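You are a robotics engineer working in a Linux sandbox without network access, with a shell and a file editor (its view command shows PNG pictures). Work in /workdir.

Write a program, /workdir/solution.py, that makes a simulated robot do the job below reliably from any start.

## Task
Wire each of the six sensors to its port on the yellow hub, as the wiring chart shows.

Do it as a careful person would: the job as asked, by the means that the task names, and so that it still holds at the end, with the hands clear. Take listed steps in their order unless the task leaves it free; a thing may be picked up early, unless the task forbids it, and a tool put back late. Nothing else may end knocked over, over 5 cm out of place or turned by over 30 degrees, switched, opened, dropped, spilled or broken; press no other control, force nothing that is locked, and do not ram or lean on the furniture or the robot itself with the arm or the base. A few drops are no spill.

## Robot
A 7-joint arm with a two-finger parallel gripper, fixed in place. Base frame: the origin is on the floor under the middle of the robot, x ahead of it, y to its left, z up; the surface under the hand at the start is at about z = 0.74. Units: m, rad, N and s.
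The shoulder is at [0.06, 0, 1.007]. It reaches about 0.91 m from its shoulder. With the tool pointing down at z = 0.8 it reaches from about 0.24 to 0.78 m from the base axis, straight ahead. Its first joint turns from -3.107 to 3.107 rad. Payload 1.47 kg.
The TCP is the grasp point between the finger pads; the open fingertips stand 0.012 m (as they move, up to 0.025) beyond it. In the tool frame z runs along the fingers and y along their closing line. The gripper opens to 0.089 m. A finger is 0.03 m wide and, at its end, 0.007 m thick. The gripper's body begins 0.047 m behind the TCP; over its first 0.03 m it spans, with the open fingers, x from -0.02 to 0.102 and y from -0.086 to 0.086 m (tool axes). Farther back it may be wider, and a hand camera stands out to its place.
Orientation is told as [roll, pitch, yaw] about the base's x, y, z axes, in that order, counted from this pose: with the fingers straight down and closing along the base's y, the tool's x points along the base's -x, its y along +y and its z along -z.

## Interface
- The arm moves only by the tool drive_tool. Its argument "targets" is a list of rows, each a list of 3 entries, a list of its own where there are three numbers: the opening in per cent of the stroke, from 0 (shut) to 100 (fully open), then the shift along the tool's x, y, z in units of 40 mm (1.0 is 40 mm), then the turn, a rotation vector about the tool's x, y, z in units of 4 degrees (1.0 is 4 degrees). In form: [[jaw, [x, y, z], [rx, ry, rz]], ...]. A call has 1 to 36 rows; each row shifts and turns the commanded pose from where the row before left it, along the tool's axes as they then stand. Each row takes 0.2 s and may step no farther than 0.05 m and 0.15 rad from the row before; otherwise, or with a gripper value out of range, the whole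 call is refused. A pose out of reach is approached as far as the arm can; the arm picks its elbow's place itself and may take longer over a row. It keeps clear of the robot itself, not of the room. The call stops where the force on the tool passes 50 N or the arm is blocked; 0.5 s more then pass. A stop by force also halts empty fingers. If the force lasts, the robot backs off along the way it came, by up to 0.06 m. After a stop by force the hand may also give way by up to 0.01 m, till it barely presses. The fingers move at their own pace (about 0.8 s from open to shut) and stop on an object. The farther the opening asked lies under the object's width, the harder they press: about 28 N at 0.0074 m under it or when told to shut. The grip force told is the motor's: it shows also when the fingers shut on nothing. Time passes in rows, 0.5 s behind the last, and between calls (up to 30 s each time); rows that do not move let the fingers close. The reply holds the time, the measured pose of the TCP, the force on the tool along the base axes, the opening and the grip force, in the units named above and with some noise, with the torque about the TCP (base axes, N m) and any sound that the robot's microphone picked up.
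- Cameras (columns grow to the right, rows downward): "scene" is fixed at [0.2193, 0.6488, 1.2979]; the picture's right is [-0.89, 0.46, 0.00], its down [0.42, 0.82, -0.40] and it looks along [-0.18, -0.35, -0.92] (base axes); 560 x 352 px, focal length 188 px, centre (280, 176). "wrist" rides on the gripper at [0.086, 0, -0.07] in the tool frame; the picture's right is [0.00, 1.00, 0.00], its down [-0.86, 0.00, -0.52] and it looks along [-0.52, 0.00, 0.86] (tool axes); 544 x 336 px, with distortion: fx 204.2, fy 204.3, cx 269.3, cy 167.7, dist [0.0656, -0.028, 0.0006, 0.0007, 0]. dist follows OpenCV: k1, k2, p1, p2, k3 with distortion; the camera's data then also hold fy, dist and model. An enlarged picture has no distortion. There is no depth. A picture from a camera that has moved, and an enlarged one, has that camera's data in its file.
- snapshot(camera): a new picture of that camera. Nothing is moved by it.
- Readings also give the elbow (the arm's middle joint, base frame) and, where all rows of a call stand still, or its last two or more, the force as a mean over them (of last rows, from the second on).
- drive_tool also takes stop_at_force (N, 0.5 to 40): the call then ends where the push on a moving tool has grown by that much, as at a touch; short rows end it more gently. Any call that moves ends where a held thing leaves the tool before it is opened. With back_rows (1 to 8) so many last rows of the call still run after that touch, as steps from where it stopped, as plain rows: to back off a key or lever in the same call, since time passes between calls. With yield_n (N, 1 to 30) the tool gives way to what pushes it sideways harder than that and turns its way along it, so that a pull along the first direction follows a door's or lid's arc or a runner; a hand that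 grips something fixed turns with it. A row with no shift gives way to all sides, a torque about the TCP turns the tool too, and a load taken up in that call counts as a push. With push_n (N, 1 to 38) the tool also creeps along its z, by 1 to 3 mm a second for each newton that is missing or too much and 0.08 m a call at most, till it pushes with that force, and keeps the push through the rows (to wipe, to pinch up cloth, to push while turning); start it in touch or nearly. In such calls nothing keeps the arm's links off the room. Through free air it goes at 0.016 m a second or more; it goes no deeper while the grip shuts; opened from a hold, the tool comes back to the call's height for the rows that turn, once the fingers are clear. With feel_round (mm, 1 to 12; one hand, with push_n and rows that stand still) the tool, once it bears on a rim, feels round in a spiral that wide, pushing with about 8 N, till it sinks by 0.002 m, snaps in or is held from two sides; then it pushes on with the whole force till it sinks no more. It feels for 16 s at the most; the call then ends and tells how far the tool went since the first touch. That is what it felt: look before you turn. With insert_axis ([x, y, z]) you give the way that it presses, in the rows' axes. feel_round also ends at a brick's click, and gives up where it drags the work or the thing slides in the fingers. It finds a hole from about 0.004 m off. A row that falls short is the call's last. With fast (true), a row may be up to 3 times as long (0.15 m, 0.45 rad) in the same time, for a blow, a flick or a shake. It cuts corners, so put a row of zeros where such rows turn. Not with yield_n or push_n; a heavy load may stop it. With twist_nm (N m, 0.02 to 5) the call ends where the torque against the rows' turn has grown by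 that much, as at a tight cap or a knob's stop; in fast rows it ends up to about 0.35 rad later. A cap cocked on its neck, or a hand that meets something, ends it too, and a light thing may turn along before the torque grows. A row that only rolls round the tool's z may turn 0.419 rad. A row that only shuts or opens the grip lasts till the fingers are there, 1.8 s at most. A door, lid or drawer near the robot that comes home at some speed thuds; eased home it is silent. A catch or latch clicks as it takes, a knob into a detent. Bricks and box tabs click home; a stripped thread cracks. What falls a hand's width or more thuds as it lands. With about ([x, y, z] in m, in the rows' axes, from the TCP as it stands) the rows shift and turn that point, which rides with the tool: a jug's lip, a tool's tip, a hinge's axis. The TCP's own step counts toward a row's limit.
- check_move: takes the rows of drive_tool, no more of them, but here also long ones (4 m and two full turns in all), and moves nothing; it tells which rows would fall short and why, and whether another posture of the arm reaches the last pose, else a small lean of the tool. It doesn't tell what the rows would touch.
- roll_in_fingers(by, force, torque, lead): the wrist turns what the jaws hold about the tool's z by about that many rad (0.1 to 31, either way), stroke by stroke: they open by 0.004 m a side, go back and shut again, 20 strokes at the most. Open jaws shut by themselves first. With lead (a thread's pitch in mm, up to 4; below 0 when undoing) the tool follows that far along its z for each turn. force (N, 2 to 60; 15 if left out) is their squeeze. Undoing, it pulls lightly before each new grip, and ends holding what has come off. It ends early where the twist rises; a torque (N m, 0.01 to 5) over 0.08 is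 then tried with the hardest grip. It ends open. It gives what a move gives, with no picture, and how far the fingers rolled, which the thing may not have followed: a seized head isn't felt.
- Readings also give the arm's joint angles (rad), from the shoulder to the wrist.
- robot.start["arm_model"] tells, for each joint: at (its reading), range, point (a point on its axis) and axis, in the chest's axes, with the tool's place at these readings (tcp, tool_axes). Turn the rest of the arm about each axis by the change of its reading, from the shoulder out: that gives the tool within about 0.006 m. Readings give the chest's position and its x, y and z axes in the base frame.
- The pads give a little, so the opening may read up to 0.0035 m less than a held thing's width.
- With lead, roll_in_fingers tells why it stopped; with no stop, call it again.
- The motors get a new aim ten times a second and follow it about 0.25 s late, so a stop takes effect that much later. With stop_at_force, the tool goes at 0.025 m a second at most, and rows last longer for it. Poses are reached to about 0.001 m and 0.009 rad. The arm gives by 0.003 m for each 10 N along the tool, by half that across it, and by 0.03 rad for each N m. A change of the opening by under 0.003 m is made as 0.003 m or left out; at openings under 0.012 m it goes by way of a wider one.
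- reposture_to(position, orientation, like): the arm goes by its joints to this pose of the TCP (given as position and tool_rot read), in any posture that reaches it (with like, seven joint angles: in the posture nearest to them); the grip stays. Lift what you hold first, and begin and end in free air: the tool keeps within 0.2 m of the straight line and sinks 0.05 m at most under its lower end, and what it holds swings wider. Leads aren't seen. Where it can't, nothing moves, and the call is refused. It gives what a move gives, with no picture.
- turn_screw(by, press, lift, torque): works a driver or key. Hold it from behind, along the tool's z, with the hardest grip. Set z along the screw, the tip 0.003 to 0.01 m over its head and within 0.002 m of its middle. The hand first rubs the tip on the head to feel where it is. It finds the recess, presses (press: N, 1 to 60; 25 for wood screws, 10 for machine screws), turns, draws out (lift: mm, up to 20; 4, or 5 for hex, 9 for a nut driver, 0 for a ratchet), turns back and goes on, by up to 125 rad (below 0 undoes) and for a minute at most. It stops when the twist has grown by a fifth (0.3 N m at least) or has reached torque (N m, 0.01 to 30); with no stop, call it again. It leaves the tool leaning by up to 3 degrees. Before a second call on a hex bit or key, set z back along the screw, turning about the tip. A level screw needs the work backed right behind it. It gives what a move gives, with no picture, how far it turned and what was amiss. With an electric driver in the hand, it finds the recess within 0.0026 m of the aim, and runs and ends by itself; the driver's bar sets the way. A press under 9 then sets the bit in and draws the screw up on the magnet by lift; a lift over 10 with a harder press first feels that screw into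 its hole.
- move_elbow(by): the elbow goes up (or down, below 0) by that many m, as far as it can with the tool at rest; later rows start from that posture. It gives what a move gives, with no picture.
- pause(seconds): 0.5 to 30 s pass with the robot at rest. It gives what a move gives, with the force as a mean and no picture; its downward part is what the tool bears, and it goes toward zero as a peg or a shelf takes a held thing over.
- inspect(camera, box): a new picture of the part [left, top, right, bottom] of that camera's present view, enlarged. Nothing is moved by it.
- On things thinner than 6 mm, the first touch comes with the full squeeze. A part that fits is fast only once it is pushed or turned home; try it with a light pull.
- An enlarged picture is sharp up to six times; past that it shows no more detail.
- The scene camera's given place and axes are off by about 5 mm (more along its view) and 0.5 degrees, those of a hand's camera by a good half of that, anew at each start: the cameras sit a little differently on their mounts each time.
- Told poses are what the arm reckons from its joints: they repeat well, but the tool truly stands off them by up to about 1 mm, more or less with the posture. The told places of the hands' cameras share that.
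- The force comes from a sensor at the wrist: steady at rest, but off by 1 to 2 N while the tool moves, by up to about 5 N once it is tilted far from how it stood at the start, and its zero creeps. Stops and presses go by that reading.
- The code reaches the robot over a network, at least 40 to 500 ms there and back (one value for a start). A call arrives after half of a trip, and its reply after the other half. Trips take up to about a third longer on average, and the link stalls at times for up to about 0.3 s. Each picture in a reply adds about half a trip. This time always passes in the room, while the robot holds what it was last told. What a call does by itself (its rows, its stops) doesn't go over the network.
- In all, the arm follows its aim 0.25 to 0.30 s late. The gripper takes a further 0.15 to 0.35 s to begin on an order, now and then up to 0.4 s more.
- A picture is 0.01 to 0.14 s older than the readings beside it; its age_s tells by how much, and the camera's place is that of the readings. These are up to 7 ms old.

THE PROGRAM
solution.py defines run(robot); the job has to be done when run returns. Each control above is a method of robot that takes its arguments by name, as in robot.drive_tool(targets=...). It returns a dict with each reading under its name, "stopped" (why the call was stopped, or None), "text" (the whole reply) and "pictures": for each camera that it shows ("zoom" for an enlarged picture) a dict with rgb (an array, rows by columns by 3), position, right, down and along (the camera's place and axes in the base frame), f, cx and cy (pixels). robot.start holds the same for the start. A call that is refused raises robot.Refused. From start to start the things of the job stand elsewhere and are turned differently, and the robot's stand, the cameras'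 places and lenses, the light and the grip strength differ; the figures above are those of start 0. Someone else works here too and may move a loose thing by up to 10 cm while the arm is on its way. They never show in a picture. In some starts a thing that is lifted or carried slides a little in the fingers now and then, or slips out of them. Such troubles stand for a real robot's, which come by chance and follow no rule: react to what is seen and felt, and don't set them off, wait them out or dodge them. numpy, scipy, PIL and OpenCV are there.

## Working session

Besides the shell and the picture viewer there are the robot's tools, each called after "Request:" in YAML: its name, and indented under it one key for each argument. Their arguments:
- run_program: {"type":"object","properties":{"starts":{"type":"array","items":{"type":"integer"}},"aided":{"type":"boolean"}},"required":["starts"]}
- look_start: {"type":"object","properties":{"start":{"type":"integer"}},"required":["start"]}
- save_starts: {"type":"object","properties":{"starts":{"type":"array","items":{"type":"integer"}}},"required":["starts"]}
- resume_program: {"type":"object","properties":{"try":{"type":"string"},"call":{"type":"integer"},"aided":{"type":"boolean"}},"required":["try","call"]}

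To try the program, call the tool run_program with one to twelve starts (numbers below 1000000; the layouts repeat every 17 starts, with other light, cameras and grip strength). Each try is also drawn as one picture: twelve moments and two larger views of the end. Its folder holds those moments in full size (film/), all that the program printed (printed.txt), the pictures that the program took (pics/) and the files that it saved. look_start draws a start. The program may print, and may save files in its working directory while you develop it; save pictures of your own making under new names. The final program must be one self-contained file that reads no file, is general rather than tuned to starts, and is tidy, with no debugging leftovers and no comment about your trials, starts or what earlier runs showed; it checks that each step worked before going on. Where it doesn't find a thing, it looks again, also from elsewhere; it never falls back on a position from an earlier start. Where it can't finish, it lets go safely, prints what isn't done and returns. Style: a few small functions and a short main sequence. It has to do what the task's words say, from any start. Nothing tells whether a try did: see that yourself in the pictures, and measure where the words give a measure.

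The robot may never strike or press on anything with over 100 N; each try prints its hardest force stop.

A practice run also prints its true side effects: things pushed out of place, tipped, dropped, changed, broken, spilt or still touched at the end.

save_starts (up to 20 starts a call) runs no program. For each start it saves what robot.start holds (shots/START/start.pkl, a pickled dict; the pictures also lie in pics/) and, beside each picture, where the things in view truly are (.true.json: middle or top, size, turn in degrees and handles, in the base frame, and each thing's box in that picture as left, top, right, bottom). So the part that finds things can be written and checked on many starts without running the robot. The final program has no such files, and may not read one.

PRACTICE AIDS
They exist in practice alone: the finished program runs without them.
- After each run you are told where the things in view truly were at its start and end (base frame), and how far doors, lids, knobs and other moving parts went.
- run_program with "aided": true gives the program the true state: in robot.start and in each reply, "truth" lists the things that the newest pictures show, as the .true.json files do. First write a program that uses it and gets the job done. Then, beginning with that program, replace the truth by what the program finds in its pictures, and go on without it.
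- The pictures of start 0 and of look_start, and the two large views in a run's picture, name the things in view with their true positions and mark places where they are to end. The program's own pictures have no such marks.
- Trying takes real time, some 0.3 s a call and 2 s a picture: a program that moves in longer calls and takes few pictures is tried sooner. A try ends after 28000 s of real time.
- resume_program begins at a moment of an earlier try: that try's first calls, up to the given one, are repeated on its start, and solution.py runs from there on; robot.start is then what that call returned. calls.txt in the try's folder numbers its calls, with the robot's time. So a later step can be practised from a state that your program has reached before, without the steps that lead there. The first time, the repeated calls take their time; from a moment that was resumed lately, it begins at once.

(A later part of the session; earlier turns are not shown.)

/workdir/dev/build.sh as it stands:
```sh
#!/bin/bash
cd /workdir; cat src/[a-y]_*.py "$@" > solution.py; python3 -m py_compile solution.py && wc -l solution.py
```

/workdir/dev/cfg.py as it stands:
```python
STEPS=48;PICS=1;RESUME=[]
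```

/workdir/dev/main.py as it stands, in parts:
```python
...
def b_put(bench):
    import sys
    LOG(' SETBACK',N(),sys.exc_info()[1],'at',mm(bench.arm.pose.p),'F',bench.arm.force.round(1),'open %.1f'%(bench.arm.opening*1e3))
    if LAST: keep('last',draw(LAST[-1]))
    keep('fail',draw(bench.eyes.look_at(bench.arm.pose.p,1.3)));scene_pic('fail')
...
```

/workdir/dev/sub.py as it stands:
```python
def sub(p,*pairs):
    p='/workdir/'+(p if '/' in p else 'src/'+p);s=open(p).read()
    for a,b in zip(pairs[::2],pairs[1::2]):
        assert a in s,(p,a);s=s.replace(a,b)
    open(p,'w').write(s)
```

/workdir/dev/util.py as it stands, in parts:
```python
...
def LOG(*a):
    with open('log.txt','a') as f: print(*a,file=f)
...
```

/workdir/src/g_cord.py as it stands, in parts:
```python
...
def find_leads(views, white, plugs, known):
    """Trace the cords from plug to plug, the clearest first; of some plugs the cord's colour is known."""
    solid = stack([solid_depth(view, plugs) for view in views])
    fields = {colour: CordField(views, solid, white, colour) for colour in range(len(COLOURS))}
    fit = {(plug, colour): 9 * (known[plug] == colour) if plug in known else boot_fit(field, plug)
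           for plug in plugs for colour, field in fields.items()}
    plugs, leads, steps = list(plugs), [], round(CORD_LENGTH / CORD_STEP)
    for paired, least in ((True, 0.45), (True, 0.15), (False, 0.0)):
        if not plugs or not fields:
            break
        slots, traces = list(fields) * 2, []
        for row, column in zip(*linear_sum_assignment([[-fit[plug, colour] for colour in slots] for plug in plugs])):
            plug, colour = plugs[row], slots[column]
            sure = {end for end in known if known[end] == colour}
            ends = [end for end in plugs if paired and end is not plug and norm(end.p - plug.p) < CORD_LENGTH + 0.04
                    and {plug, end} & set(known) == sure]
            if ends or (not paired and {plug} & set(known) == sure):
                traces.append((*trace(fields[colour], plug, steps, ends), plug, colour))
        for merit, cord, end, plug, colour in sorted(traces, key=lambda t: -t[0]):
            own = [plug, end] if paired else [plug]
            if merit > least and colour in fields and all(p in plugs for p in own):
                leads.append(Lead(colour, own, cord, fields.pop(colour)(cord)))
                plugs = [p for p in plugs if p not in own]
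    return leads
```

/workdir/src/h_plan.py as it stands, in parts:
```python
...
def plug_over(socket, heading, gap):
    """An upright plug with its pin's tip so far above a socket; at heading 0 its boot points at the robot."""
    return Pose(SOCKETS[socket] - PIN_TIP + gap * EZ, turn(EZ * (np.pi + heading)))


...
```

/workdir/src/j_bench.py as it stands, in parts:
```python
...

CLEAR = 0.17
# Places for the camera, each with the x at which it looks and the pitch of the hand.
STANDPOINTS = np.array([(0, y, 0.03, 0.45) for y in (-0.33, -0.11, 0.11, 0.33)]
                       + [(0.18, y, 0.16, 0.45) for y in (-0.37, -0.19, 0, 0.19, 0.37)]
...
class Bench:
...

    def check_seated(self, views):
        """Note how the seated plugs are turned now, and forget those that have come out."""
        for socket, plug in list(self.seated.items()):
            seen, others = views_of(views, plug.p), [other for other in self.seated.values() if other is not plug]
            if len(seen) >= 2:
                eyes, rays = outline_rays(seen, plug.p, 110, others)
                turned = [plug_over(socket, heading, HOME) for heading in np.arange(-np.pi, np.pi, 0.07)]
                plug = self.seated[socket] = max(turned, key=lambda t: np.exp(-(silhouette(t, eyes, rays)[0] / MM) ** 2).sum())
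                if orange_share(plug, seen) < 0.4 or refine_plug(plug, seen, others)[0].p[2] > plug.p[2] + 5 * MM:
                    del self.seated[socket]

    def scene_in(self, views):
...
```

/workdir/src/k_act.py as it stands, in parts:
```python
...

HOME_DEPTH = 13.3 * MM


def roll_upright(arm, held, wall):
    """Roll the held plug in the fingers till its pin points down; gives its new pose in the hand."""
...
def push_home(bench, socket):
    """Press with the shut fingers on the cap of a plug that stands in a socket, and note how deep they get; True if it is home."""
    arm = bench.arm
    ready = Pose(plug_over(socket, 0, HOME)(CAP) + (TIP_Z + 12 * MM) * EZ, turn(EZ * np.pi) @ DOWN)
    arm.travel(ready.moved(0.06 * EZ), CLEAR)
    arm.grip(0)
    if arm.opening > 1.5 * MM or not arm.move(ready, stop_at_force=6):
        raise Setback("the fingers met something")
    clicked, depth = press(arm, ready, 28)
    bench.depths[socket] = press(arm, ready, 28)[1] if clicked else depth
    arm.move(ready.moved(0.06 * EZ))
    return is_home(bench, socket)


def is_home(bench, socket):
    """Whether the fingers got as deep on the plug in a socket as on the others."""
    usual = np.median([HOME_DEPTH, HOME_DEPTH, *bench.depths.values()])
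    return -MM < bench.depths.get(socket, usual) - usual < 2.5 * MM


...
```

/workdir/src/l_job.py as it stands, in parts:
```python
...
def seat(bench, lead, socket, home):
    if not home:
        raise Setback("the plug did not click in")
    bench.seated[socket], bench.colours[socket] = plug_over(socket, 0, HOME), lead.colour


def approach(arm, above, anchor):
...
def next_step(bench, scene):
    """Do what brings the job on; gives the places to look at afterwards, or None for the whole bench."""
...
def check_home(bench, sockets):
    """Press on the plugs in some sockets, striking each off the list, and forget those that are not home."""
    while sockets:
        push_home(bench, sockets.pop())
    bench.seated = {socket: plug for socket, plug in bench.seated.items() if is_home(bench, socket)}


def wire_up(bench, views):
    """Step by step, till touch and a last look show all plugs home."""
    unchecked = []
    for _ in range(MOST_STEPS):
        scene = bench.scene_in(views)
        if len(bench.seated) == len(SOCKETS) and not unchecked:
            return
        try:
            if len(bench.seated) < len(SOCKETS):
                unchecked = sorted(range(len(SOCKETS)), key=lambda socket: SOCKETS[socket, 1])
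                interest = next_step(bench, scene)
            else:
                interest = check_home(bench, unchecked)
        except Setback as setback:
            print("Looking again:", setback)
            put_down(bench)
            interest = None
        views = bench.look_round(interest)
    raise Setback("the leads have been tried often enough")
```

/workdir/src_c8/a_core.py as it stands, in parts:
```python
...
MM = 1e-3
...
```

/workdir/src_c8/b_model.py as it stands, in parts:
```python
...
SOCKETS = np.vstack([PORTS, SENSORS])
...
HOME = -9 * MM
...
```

View /workdir/v/m.png

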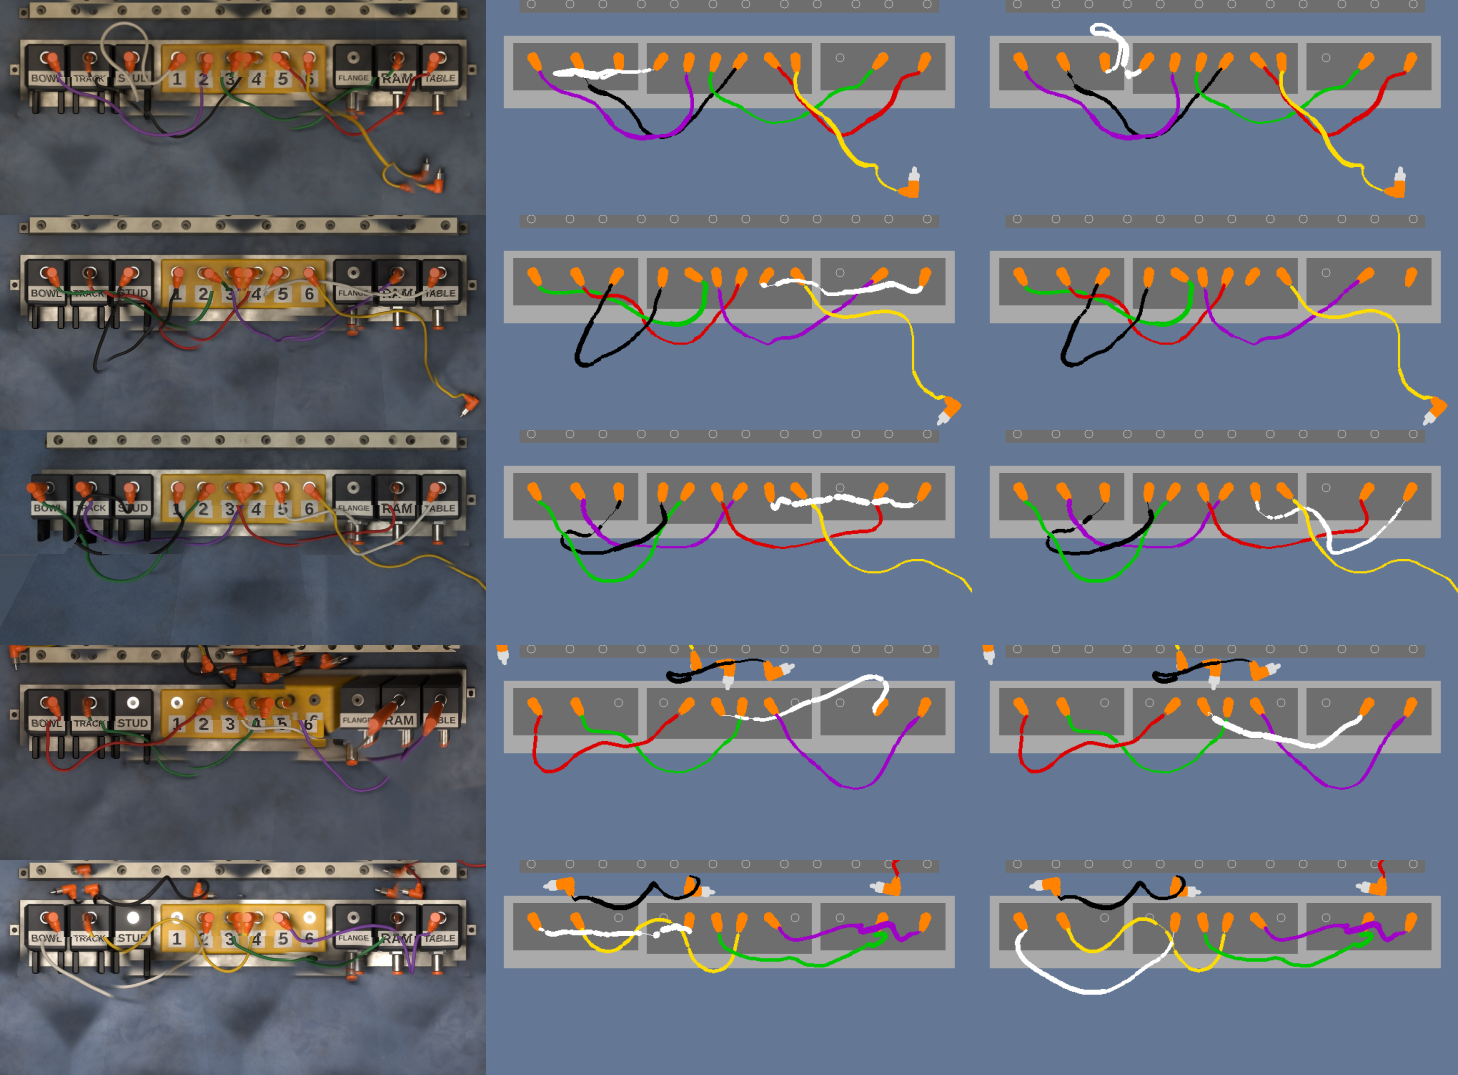

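```bash
cd /workdir; cat > /tmp/e1.py <<'EOF'
exec(open('/workdir/dev/sub.py').read())
sub('g_cord.py','if merit > least and colour in fields','if merit + 0.3 * (set(own) <= set(known)) > least and colour in fields')
sub('k_act.py','''    return is_home(bench, socket)


def is_home(bench, socket):
    """Whether the fingers got as deep on the plug in a socket as on the others."""
    usual = np.median([HOME_DEPTH, HOME_DEPTH, *bench.depths.values()])
    return -MM < bench.depths.get(socket, usual) - usual < 2.5 * MM
''','''    return bench.felt_home(socket)
''','''HOME_DEPTH = 13.3 * MM


''','')
sub('j_bench.py','CLEAR = 0.17\n','CLEAR = 0.17\nHOME_DEPTH = 13.3 * MM\n',
'''    def check_seated(self, views):
        """Note how the seated plugs are turned now, and forget those that have come out."""
''','''    def felt_home(self, socket):
        """Whether the fingers, if they have pressed on the plug in a socket, got as deep as on the others."""
        usual = np.median([HOME_DEPTH, HOME_DEPTH, *self.depths.values()])
        return -MM < self.depths.get(socket, usual) - usual < 2.5 * MM

    def check_seated(self, views):
        """Note how the seated plugs are turned now, and forget those that are not home."""
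        self.seated = {socket: plug for socket, plug in self.seated.items() if self.felt_home(socket)}
''')
sub('l_job.py','''plug_over(socket, 0, HOME), lead.colour
''','''plug_over(socket, 0, HOME), lead.colour
    bench.depths.pop(socket, None)
''','''    """Press on the plugs in some sockets, striking each off the list, and forget those that are not home."""
    while sockets:
        push_home(bench, sockets.pop())
    bench.seated = {socket: plug for socket, plug in bench.seated.items() if is_home(bench, socket)}
''','''    """Press on the plugs in some sockets, striking each off the list."""
    while sockets:
        push_home(bench, sockets.pop())
''','''        scene = bench.scene_in(views)
        if len(bench.seated) == len(SOCKETS) and not unchecked:
            return
        try:
            if len(bench.seated) < len(SOCKETS):
                unchecked = sorted(range(len(SOCKETS)), key=lambda socket: SOCKETS[socket, 1])
                interest = next_step(bench, scene)
            else:
                interest = check_home(bench, unchecked)
        except Setback as setback:
''','''        try:
            scene = bench.scene_in(views)
            if len(bench.seated) < len(SOCKETS):
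                unchecked = sorted(range(len(SOCKETS)), key=lambda socket: SOCKETS[socket, 1])
                interest = next_step(bench, scene)
            elif unchecked:
                interest = check_home(bench, unchecked)
            else:
                return
        except (Setback, ValueError, bench.robot.Refused) as setback:
''')
sub('dev/main.py',"    LOG(' SETBACK'","    if not isinstance(sys.exc_info()[1],Setback): import traceback;LOG('EXC',traceback.format_exc())\n    LOG(' SETBACK'")
EOF
python3 /tmp/e1.py; cat dev/t24.py; python3 dev/t24.py 030_start25,2248 030_start25,2549 030_start25,1180 030_start23,1287 030_start27,773 030_start27,93 030_start27,232 030_start26,286; cat src/e_plug.py src/f_edge.py
```

```text
exec(open('/workdir/dev/load.py').read());exec(open('/workdir/dev/util.py').read())
for a in sys.argv[1:]:
    a=a.split(',');run,n=a[:2];b,sc=restore(None,run,int(n));t=time.time()
    if len(a)>2: sc=b.scene_in(sc.views)
    st=choose_step(b,sc);g=st.grasp;s=''
    if g.plug is not None: s='w%.0f open %.0f d12 %.1f slope %.2f low %.1f hook %.1f roll %.2f'%(g.width*1e3,g.opening*1e3,depth_of(g.hand,g.plug(EX*.012)),g.hand.R[2,0],lowest_point(g.hand,g.opening)*1e3,Site(sc,st.lead,g.plug,None).hook,held_roll(g.hand.inverse()@g.plug))
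    print(run,n,sorted(b.seated),st.action and st.action.__name__,st.lead and COLOURS[st.lead.colour],st.sockets,'%.2f grasp %.2f'%(st.cost,g.cost),g.index,s,'%.1fs'%(time.time()-t))
030_start25 2248 [0, 1, 2, 3, 4, 6, 7, 8, 10, 11] pull_aside green () 1.76 grasp 1.76 10  1.4s
030_start25 2549 [0, 1, 2, 3, 4, 6, 7, 8, 10, 11] lay_plug purple () 7.80 grasp 0.02 None w14 open 26 d12 8.7 slope -0.00 low -0.9 hook 2.4 roll 1.69 0.7s
030_start25 1180 [1, 2, 3, 4, 6, 7, 10] bring_over green (11, 4) 2.78 grasp 2.78 46  0.3s
030_start23 1287 [1, 2, 3, 4, 6, 7, 10, 11] pull_aside yellow () 1.75 grasp 1.75 22  2.5s
030_start27 773 [1, 2, 3, 4, 6, 7, 10] straighten white (11, 4) 2.06 grasp 0.31 None w14 open 26 d12 21.0 slope -0.00 low 2.8 hook 1.2 roll -0.06 0.2s
030_start27 93 [3] plug_in red (7, 3) 0.65 grasp 0.31 None w8 open 22 d12 8.0 slope -0.04 low 12.0 hook 1.7 roll 1.00 0.4s
030_start27 232 [2, 3, 7] plug_in purple (10, 2) 0.45 grasp 0.45 None w8 open 22 d12 6.8 slope -0.04 low -0.7 hook 0.1 roll -1.74 0.3s
030_start26 286 [2, 3, 7] plug_in green (10, 2) 0.76 grasp 0.76 None w8 open 22 d12 8.0 slope -0.40 low 6.3 hook 1.0 roll 1.52 0.1s


# ---------------------------------------------------------------- finding plugs

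class Orange:
    """The orange of a view: its depth from the edge in pixels, its outline, and the bare table around it."""

    def __init__(self, view):
        rgb = view.smooth()
        hue, warm, _ = colour_terms(rgb)
        redness = rgb[..., 0] - rgb[..., 1]
        tinted = (hue > 0.33 * warm - 0.10) & (hue < 0.45) & (warm > 0.2)
        core = cv2.morphologyEx((tinted & (warm > 0.42) & (redness > 18)).astype(np.uint8), cv2.MORPH_OPEN, np.ones((3, 3)))
        level = cv2.dilate(redness * core, np.ones((5, 5)))
        share = np.where(level > 0, redness / np.maximum(level, 1), 0) * ((hue > 0.33 * warm - 0.13) & (hue < 0.5))
        fine = (cv2.resize(share.astype(np.float32), None, fx=2, fy=2) > 0.52).astype(np.uint8)
        fine |= cv2.resize(cv2.erode(core, np.ones((3, 3))), None, fx=2, fy=2, interpolation=cv2.INTER_NEAREST)
        signed = (cv2.distanceTransform(fine, cv2.DIST_L2, 5) - cv2.distanceTransform(1 - fine, cv2.DIST_L2, 5)) / 2
        self.depth = np.clip(cv2.resize(signed, None, fx=0.5, fy=0.5, interpolation=cv2.INTER_AREA), -99, 99)
        contours = [c[::2, 0] for c in cv2.findContours(fine, cv2.RETR_LIST, cv2.CHAIN_APPROX_NONE)[0] if len(c) > 16]
        pixels = np.vstack(contours + [np.zeros((0, 2))]) / 2 - 0.25
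        pixels = pixels[((pixels > 1) & (pixels < np.array(rgb.shape[1::-1]) - 2)).all(1)]
        self.outline = pixels
        self.table = ((rgb[..., 2] > 1.08 * rgb[..., 0] + 3) & (rgb[..., 1] > rgb[..., 0] + 2)
                      & (rgb[..., 2] > 0.95 * rgb[..., 1]) & (rgb[..., 2] > 30)).astype(np.uint8)

    @staticmethod
    def of(view):
        if "orange" not in view.cache:
            view.cache["orange"] = Orange(view)
        return view.cache["orange"]


FAN = np.arange(24) * np.pi / 12


def silhouette(plug, eyes, rays, parts=(BODY, BOOT)):
    """How far rays pass outside the plug, and the slope of that by the plug's shift and turn."""
    best, slopes = np.full(len(rays), np.inf), np.zeros((len(rays), 6))
    every, offset = np.arange(len(rays)), eyes - plug.p
    for index, outline in parts:
        axis = plug.R[:, index]
        across = unit(np.cross(rays, axis))
        along = np.cross(rays, across)
        lift = np.outer(along @ axis, np.sin(FAN))
        support = lift[..., None] * outline[:, 0] + np.sqrt(np.maximum(1 - lift ** 2, 0))[..., None] * outline[:, 1]
        gaps = np.outer((across * offset).sum(1), np.cos(FAN)) + np.outer((along * offset).sum(1), np.sin(FAN)) - support.max(2)
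        k = gaps.argmax(1)
        normal = across * np.cos(FAN[k, None]) + along * np.sin(FAN[k, None])
        height, radius = outline[support[every, k].argmax(1)].T
        touch = height[:, None] * axis + radius[:, None] * unit(normal - np.outer(normal @ axis, axis))
        nearer = gaps[every, k] < best
        best[nearer] = gaps[every, k][nearer]
        slopes[nearer] = -np.c_[normal, np.cross(touch, normal)][nearer]
    return best, slopes


def outline_rays(views, centre, count, others=()):
    """Rays through the orange outline round a place, without those that belong to other plugs."""
    eyes, rays = [np.zeros((0, 3))], [np.zeros((0, 3))]
    for view in views:
        pixels = Orange.of(view).outline
        pixels = pixels[norm(pixels - view.project(centre)) * view.pixel_size(centre) < 27 * MM]
        pixels = pixels[::max(1, len(pixels) // count)]
        rays.append(view.rays(pixels))
        eyes.append(np.tile(view.camera.p, (len(pixels), 1)))
    eyes, rays = np.vstack(eyes), np.vstack(rays)
    for other in others:
        if norm(other.p - centre) < 0.08:
            free = silhouette(other, eyes, rays)[0] > MM
            eyes, rays = eyes[free], rays[free]
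    return eyes, rays


def belief_terms(belief, plug):
    """What a belief adds to a fit's equations; it is a pose, axes, and how far the shift and the turn along these may be off."""
    pose, axes, spread = belief
    frame = np.kron(np.eye(2), axes)
    trust = frame @ np.diag(np.asarray(spread) ** -2.0) @ frame.T
    return trust, trust @ np.r_[pose.p - plug.p, turn_vector(pose.R @ plug.R.T)]


def fit_plug(plug, eyes, rays, scales, belief=None):
    for scale in scales:
        gaps, slopes = silhouette(plug, eyes, rays)
        weight = 1 / (1 + (gaps / np.where(gaps > 0, 1.5 * scale, scale)) ** 2) ** 2
        trust, back = (0, 0) if belief is None else belief_terms(belief, plug)
        normal = slopes.T @ (slopes * weight[:, None]) + np.diag([0.1] * 3 + [3e-5] * 3) + trust * (2 * MM) ** 2
        plug = plug.nudged(1.3 * np.linalg.solve(normal, back * (2 * MM) ** 2 - slopes.T @ (gaps * weight)))
    return plug


def part_distance(points, parts):
    """Rough distance of points in the plug's frame from some of its parts."""
    best = np.inf
    for index, outline in parts:
        along = points[..., index]
        radial = np.sqrt(np.maximum((points ** 2).sum(-1) - along ** 2, 0)) - np.interp(along, *outline.T)
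        beyond = np.maximum(outline[0, 0] - along, along - outline[-1, 0])
        best = np.minimum(best, np.hypot(np.maximum(radial, 0), np.maximum(beyond, 0)) + np.minimum(np.maximum(radial, beyond), 0))
    return best


def plug_skin(parts, spacing):
    """Points on the surface of parts of a plug."""
    points = []
    for index, outline in parts:
        for along in np.linspace(outline[0, 0], outline[-1, 0], int(np.ptp(outline[:, 0]) / spacing) + 2):
            radius = np.interp(along, *outline.T)
            angles = np.linspace(0, 2 * np.pi, max(4, int(2 * np.pi * radius / spacing)), endpoint=False)
            points.append(np.roll(np.c_[np.full(len(angles), along), radius * np.cos(angles), radius * np.sin(angles)], index, 1))
    return np.vstack(points)


ORANGE_SKIN = plug_skin((BODY, BOOT), 2.5 * MM) * 0.95
METAL_SKIN = plug_skin((COLLAR, PIN), 3 * MM) * [0.7, 0.7, 0.97]
PLUG_SKIN = plug_skin((BODY, BOOT, COLLAR, PIN), 2.5 * MM)
PLUG_CORE = np.array([[0, 0, 1.5, 7], [0, 0, -4, 7], [0, 0, -9.5, 7], [7, 0, 0, 6], [12, 0, 0, 5.5], [17, 0, 0, 3.8]]) * MM
TURNS = Rotation.random(120, random_state=0).as_matrix()


def plug_score(plug, views, eyes, rays):
    """How well a plug at this pose explains the views: about 1 for a clear one, under 0.3 for none."""
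    gaps = silhouette(plug, eyes, rays)[0]
    outline = np.exp(-(gaps / (0.6 * MM)) ** 2).sum()
    seen = orange = bare = metal = 0.0
    for view in views:
        skin, shaft, look = plug(ORANGE_SKIN), plug(METAL_SKIN), Orange.of(view)
        visible = view.sees(skin)
        seen += visible.mean()
        orange += (visible & (view.sample(look.depth, skin) > -0.5)).mean()
        bare += (visible * view.sample(look.table, skin)).mean()
        metal += (view.sees(shaft) * view.sample(look.table, shaft)).mean()
    if seen < 1.2:
        return 0.0
    sunk = max(0.0, -box_distance(plug(ORANGE_SKIN), SOLIDS[[0, 1, 2, 4, -1]]).min() - 1.5 * MM)
    sunk += max(0.0, -plug(PIN_TIP)[2])
    own = np.exp(-(np.maximum(gaps, 0) / (4 * MM)) ** 2).sum()
    return (0.6 * orange - 3 * bare - 0.3 * metal) / seen + 0.5 * outline / (own + 5) - sunk / (10 * MM)


def plug_places(views):
    """Places that lie deep inside orange in most views that see them, the likeliest first."""
    places = []
    heights = np.arange(4, 110, 1.5) * MM
    for view in views:
        depth = Orange.of(view).depth
        ridge = (depth >= cv2.dilate(depth, np.ones((5, 5))) - 0.25) & (depth * view.camera.p[2] / view.f > 2.5 * MM)
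        pixels = np.argwhere(ridge)[:, ::-1]
        pixels = pixels[np.unique(pixels // 5, axis=0, return_index=True)[1]]
        rays = view.rays(pixels)
        places.append(view.camera.p + rays[:, None] * ((heights - view.camera.p[2]) / rays[:, 2:])[..., None])
    places = np.vstack(places).reshape(-1, 3)
    places = places[box_distance(places, SOLIDS) > 2 * MM]
    total, count, eyes = np.zeros(len(places)), np.zeros(len(places)), []
    for view in views:
        visible = view.sees(places)
        depth = view.sample(Orange.of(view).depth, places) * view.pixel_size(places)
        total += visible * np.clip(depth / (6 * MM), -0.7, 1.1)
        count += visible
        eyes.append(visible[:, None] * unit(places - view.camera.p))
    spread = count - norm(np.sum(eyes, 0))
    score = np.where(spread > 0.01, total / (count + 0.5), 0)
    order = np.argsort(-score)
    return places[order[score[order] > 0.25]]


def views_of(views, place, most=5):
    """The views that show a place best, one from each standpoint."""
    ranked = sorted((v for v in views if v.sees(place[None])[0]),
                    key=lambda v: (not v.shows(place, 20 * MM / v.pixel_size(place)), v.pixel_size(place)))
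    chosen = []
    for view in ranked:
        if all(norm(view.camera.p - other.camera.p) > 0.01 for other in chosen):
            chosen.append(view)
    return chosen[:most]


def fit_many(places, turns, eyes, rays, scales):
    """Fit a plug made of balls to the rays, from many poses at once; gives the poses and how well each does."""
    side = unit(np.cross(rays, EX + 0.1 * EY))
    flat = np.stack([side, np.cross(rays, side)], 1).astype(np.float32)
    origin = np.einsum("nij,nj->ni", flat, eyes - places[0]).astype(np.float32)
    shifts, every = places - places[0], np.arange(len(places))[:, None]
    for scale in scales:
        arms = np.einsum("hij,kj->hki", turns, PLUG_CORE[:, :3])
        away = origin - ((arms + shifts[:, None]).astype(np.float32) @ flat.reshape(-1, 3).T).reshape(arms.shape[:2] + origin.shape)
        gaps = np.hypot(away[..., 0], away[..., 1]) - PLUG_CORE[:, 3:].astype(np.float32)
        k = gaps.argmin(1)
        gaps, away = gaps[every, k, np.arange(len(rays))], unit(away[every, k, np.arange(len(rays))])
        normal = away[..., :1] * flat[:, 0] + away[..., 1:] * flat[:, 1]
        slopes = np.concatenate([normal, np.cross(arms[every, k], normal)], -1)
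        weight = 1 / (1 + (gaps / scale) ** 2) ** 1.5
        weighted = (slopes * weight[..., None]).transpose(0, 2, 1)
        steps = 1.3 * np.linalg.solve(weighted @ slopes + np.diag([0.5] * 3 + [1e-4] * 3), weighted @ gaps[..., None])[..., 0]
        shifts, turns = shifts + steps[:, :3], Rotation.from_rotvec(steps[:, 3:]).as_matrix() @ turns
    return shifts + places[0], turns, weight.mean(1)


def search_plug(views, place, others):
    """The best pose for a plug that has some part at this place, with its score."""
    eyes, rays = outline_rays(views, place, 130 // len(views), others)
    if len(rays) < 20:
        return None, 0.0
    places, turns, merit = fit_many(place - TURNS @ np.array([3, 0, -3]) * MM, TURNS, eyes, rays,
                                    np.array([5, 4, 3, 3, 2, 2, 1.5, 1.5, 1.2]) * MM)
    cores = places[:, None] + np.einsum("hij,kj->hki", turns, PLUG_CORE[:, :3])
    for view in views:
        depth = view.sample(Orange.of(view).depth, cores) * view.pixel_size(place)
        merit -= np.clip(PLUG_CORE[:, 3] - depth, 0, 8 * MM).mean(-1) / (20 * MM * len(views))
    starts = []
    for k in np.argsort(-merit):
        if len(starts) < 6 and all(norm(cores[k] - cores[other]).max() > 5 * MM for other in starts):
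            starts.append(k)
    fits = [fit_plug(Pose(places[k], turns[k]), eyes, rays, np.array([2, 1.5, 1.2, 1, 0.8, 0.8]) * MM) for k in starts]
    return refine_plug(max(fits, key=lambda fit: plug_score(fit, views, eyes, rays)), views, others)


def refine_plug(plug, views, others):
    eyes, rays = outline_rays(views, plug.p, 110, others)
    plug = fit_plug(plug, eyes, rays, np.array([1.5, 1, 1, 0.7, 0.7, 0.5, 0.5, 0.5]) * MM)
    return plug, plug_score(plug, views, eyes, rays)


def orange_share(plug, views):
    """How much of a plug at this pose shows as orange in the views."""
    skin = plug(ORANGE_SKIN)
    seen = [view.sees(skin) for view in views]
    return sum((s & (v.sample(Orange.of(v).depth, skin) > -1)).sum() for v, s in zip(views, seen)) / (np.sum(seen) + 10)


def unexplained(places, plug, views):
    """The places that do not owe their orange to this plug."""
    near, chosen = norm(places - plug.p) < 0.05, views_of(views, plug.p)
    hits = np.zeros(len(places))
    for view in chosen:
        hits[near] += silhouette(plug, np.tile(view.camera.p, (near.sum(), 1)), unit(places[near] - view.camera.p))[0] < MM
    return places[hits < max(2, len(chosen) - 1)]


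def find_plugs(views, known):
    """Poses of the plugs in the views, other than the known ones."""
    places, found = plug_places(views), list(known)
    for plug in known:
        places = unexplained(places, plug, views)
    for _ in range(50):
        if not len(places):
            break
        place = places[0]
        chosen = views_of(views, place)
        fresh = [v for v in chosen if all(silhouette(p, v.camera.p[None], unit(place - v.camera.p)[None])[0][0] > 0 for p in found)]
        if len(fresh) >= 2:
            plug, score = search_plug(chosen, place, found)
            if score > 0.45 and all(part_distance(p.local(plug(PLUG_CORE[:, :3])), (BODY, BOOT)).min() > MM for p in found):
                found.append(plug)
                places = unexplained(places, plug, views)
        places = places[norm(places - place) > 6 * MM]
    return found[len(known):]


# ---------------------------------------------------------------- measuring a plug closely

def rim(index, along, radius, count=24):
    angles = np.arange(count) * 2 * np.pi / count
    return np.roll(np.c_[np.full(count, along), radius * np.cos(angles), radius * np.sin(angles)], index, 1)


RIMS = [np.vstack([rim(index, *ring) for ring in outline]) for index, outline in PARTS] + [rim(2, *BODY[1][-1])]


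def plug_contour(plug, view):
    """Points on the edges of a plug that the view should show, with the outward direction of each."""
    eye, points, normals = plug.local(view.camera.p), [], []
    for corners in RIMS[:4 + int(eye[2] > 0.25 * norm(eye))]:
        hull = corners[cv2.convexHull(view.project(plug(corners)).astype(np.float32), returnPoints=False)[:, 0]]
        sides = np.roll(hull, -1, 0) - hull
        across = np.cross(sides, unit(hull - eye))
        ends = np.cumsum(norm(across))
        marks = np.arange(0.5 * MM, ends[-1], MM)
        k = np.searchsorted(ends, marks)
        points.append(hull[k] + sides[k] * (1 - (ends[k] - marks) / norm(across[k]))[:, None])
        normals.append(unit(across[k]) * np.sign((across[k] * (hull[k] - corners.mean(0))).sum(1))[:, None])
    points, normals = np.vstack(points), np.vstack(normals)
    sight = (points + 0.3 * MM * normals)[:, None] + unit(eye - points)[:, None] * np.arange(0.5, 40, 2)[:, None] * MM
    clear = (part_distance(sight, PARTS).min(1) > 0) & view.sees(plug(points))
    return plug(points[clear]), normals[clear] @ plug.R.T


def edge_offsets(view, points, normals, search):
    """How far along its normal the clearest edge lies from each point, and how clear it is (0 to 1)."""
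    if "log" not in view.cache:
        view.cache["log"] = np.log(view.smooth() + 12)
    cell = max(0.12 * MM, 0.6 * np.median(view.pixel_size(points)))
    steps = np.arange(-int(search / cell) - 2, int(search / cell) + 3) * cell
    profile = view.sample(view.cache["log"], points[:, None] + normals[:, None] * steps[:, None])
    change = profile[:, 2:] - profile[:, :-2]
    slope = norm(change - 0.6 * change.mean(-1, keepdims=True))
    best = (np.sqrt(slope) * np.exp(-0.5 * (steps[1:-1] / search) ** 2))[:, 1:-1].argmax(1) + 1
    three = np.array([slope[np.arange(len(points)), best + k] for k in (-1, 0, 1)])
    fine = np.clip(0.5 * (three[0] - three[2]) / np.minimum(three[0] - 2 * three[1] + three[2], -1e-6), -1, 1)
    return steps[best + 1] + fine * cell, three[1] ** 2 / (three[1] ** 2 + 0.06 ** 2)


def fit_edges(plug, views, searches, belief):
    """Draw a plug's pose to the edges in some views; gives it with the share of its edges that are found."""
    found = 0.0
    for search in searches:
        slopes, offsets, clear = [], [], []
        for view in views:
            points, normals = plug_contour(plug, view)
            if len(points) > 10:
                slopes.append(np.c_[normals, np.cross(points - plug.p, normals)])
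                for values, new in zip((offsets, clear), edge_offsets(view, points, normals, search)):
                    values.append(new)
        if not slopes:
            return plug, 0.0
        slopes, offsets, clear = np.vstack(slopes), np.concatenate(offsets), np.concatenate(clear)
        found = np.mean(clear * np.exp(-(offsets / (0.4 * MM)) ** 2))
        weight = clear / (1 + (2.5 * offsets / search) ** 2) / (1.5 * MM) ** 2
        normal, pull = slopes.T @ (slopes * weight[:, None]), slopes.T @ (offsets * weight)
        trust, back = belief_terms(belief, plug)
        plug = plug.nudged(np.linalg.solve(normal + trust + np.diag([2e5] * 3 + [30] * 3), pull + back))
    return plug, found


SEARCHES = np.array([2, 2, 1.5, 1.2, 1, 0.8, 0.6, 0.5, 0.5]) * MM


def fit_held(guess, view):
    """The pose of a plug between the fingers, where it may have turned; gives it with the share of its edges that are found."""
    by_boot, axes = view.opening < 11 * MM, view.hand.R
    spread, pivot = [0.0015, 0.0005, 0.003, 0.3 if by_boot else 0.05, 0.3, 0.03], guess(EX * 12 * MM * by_boot)
    eyes, rays = outline_rays([view], guess([0, 0, -5 * MM]), 200)

    def fit_from(start, belief):
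        plug, found = fit_edges(start, [view], SEARCHES, belief)
        gaps = silhouette(plug, eyes, rays)[0] / MM
        on_outline = np.sum(np.exp(-(gaps / 0.6) ** 2) / 2 - np.clip(gaps / 1.5, 0, 1)) / (len(gaps) + 1)
        as_guessed = np.exp(-(norm(plug(PIN_TIP) - guess(PIN_TIP)) / (2 * MM)) ** 2)
        return found + on_outline + 0.07 * as_guessed, plug, found, belief

    fits, turns = [], grid(np.arange(-2, 3) * 0.25 if by_boot else [0], np.arange(-4, 5) * 0.18, [0])
    for some in (turns[norm(turns) < 0.32], turns[norm(turns) >= 0.32]):
        for spin in some:
            belief = guess.turned(axes @ spin, pivot), axes, spread
            outlined = fit_plug(belief[0], eyes, rays, np.array([3, 2, 1.5, 1, 0.7, 0.5]) * MM, belief)
            fits += [fit_from(start, belief) for start in (belief[0], outlined)]
        _, plug, found, belief = max(fits, key=lambda fit: fit[0])
        for pitch, depth in grid([-0.07, 0, 0.07], [-1.5 * MM, 0, 1.5 * MM]):
            start = plug.turned(axes[:, 1] * pitch, plug.p).moved(depth * unit(plug.p - view.camera.p))
            fits.append(fit_from(start, belief))
        _, plug, found, _ = max(fits, key=lambda fit: fit[0])
        if found > 0.65:
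            break
    return plug, found
```

```bash
cd /workdir; echo "STEPS=56;PICS=1;RESUME=[]" > dev/cfg.py; dev/build.sh dev/util.py dev/main.py; free -m; df -h /workdir | tail -1; du -sh runs
```

```text
2330 solution.py
               total        used        free      shared  buff/cache   available
Mem:            3984         395        3237          13         610        3589
Swap:              0           0           0
/dev/vda        252G   12G   70G  15% /
11G	runs
```

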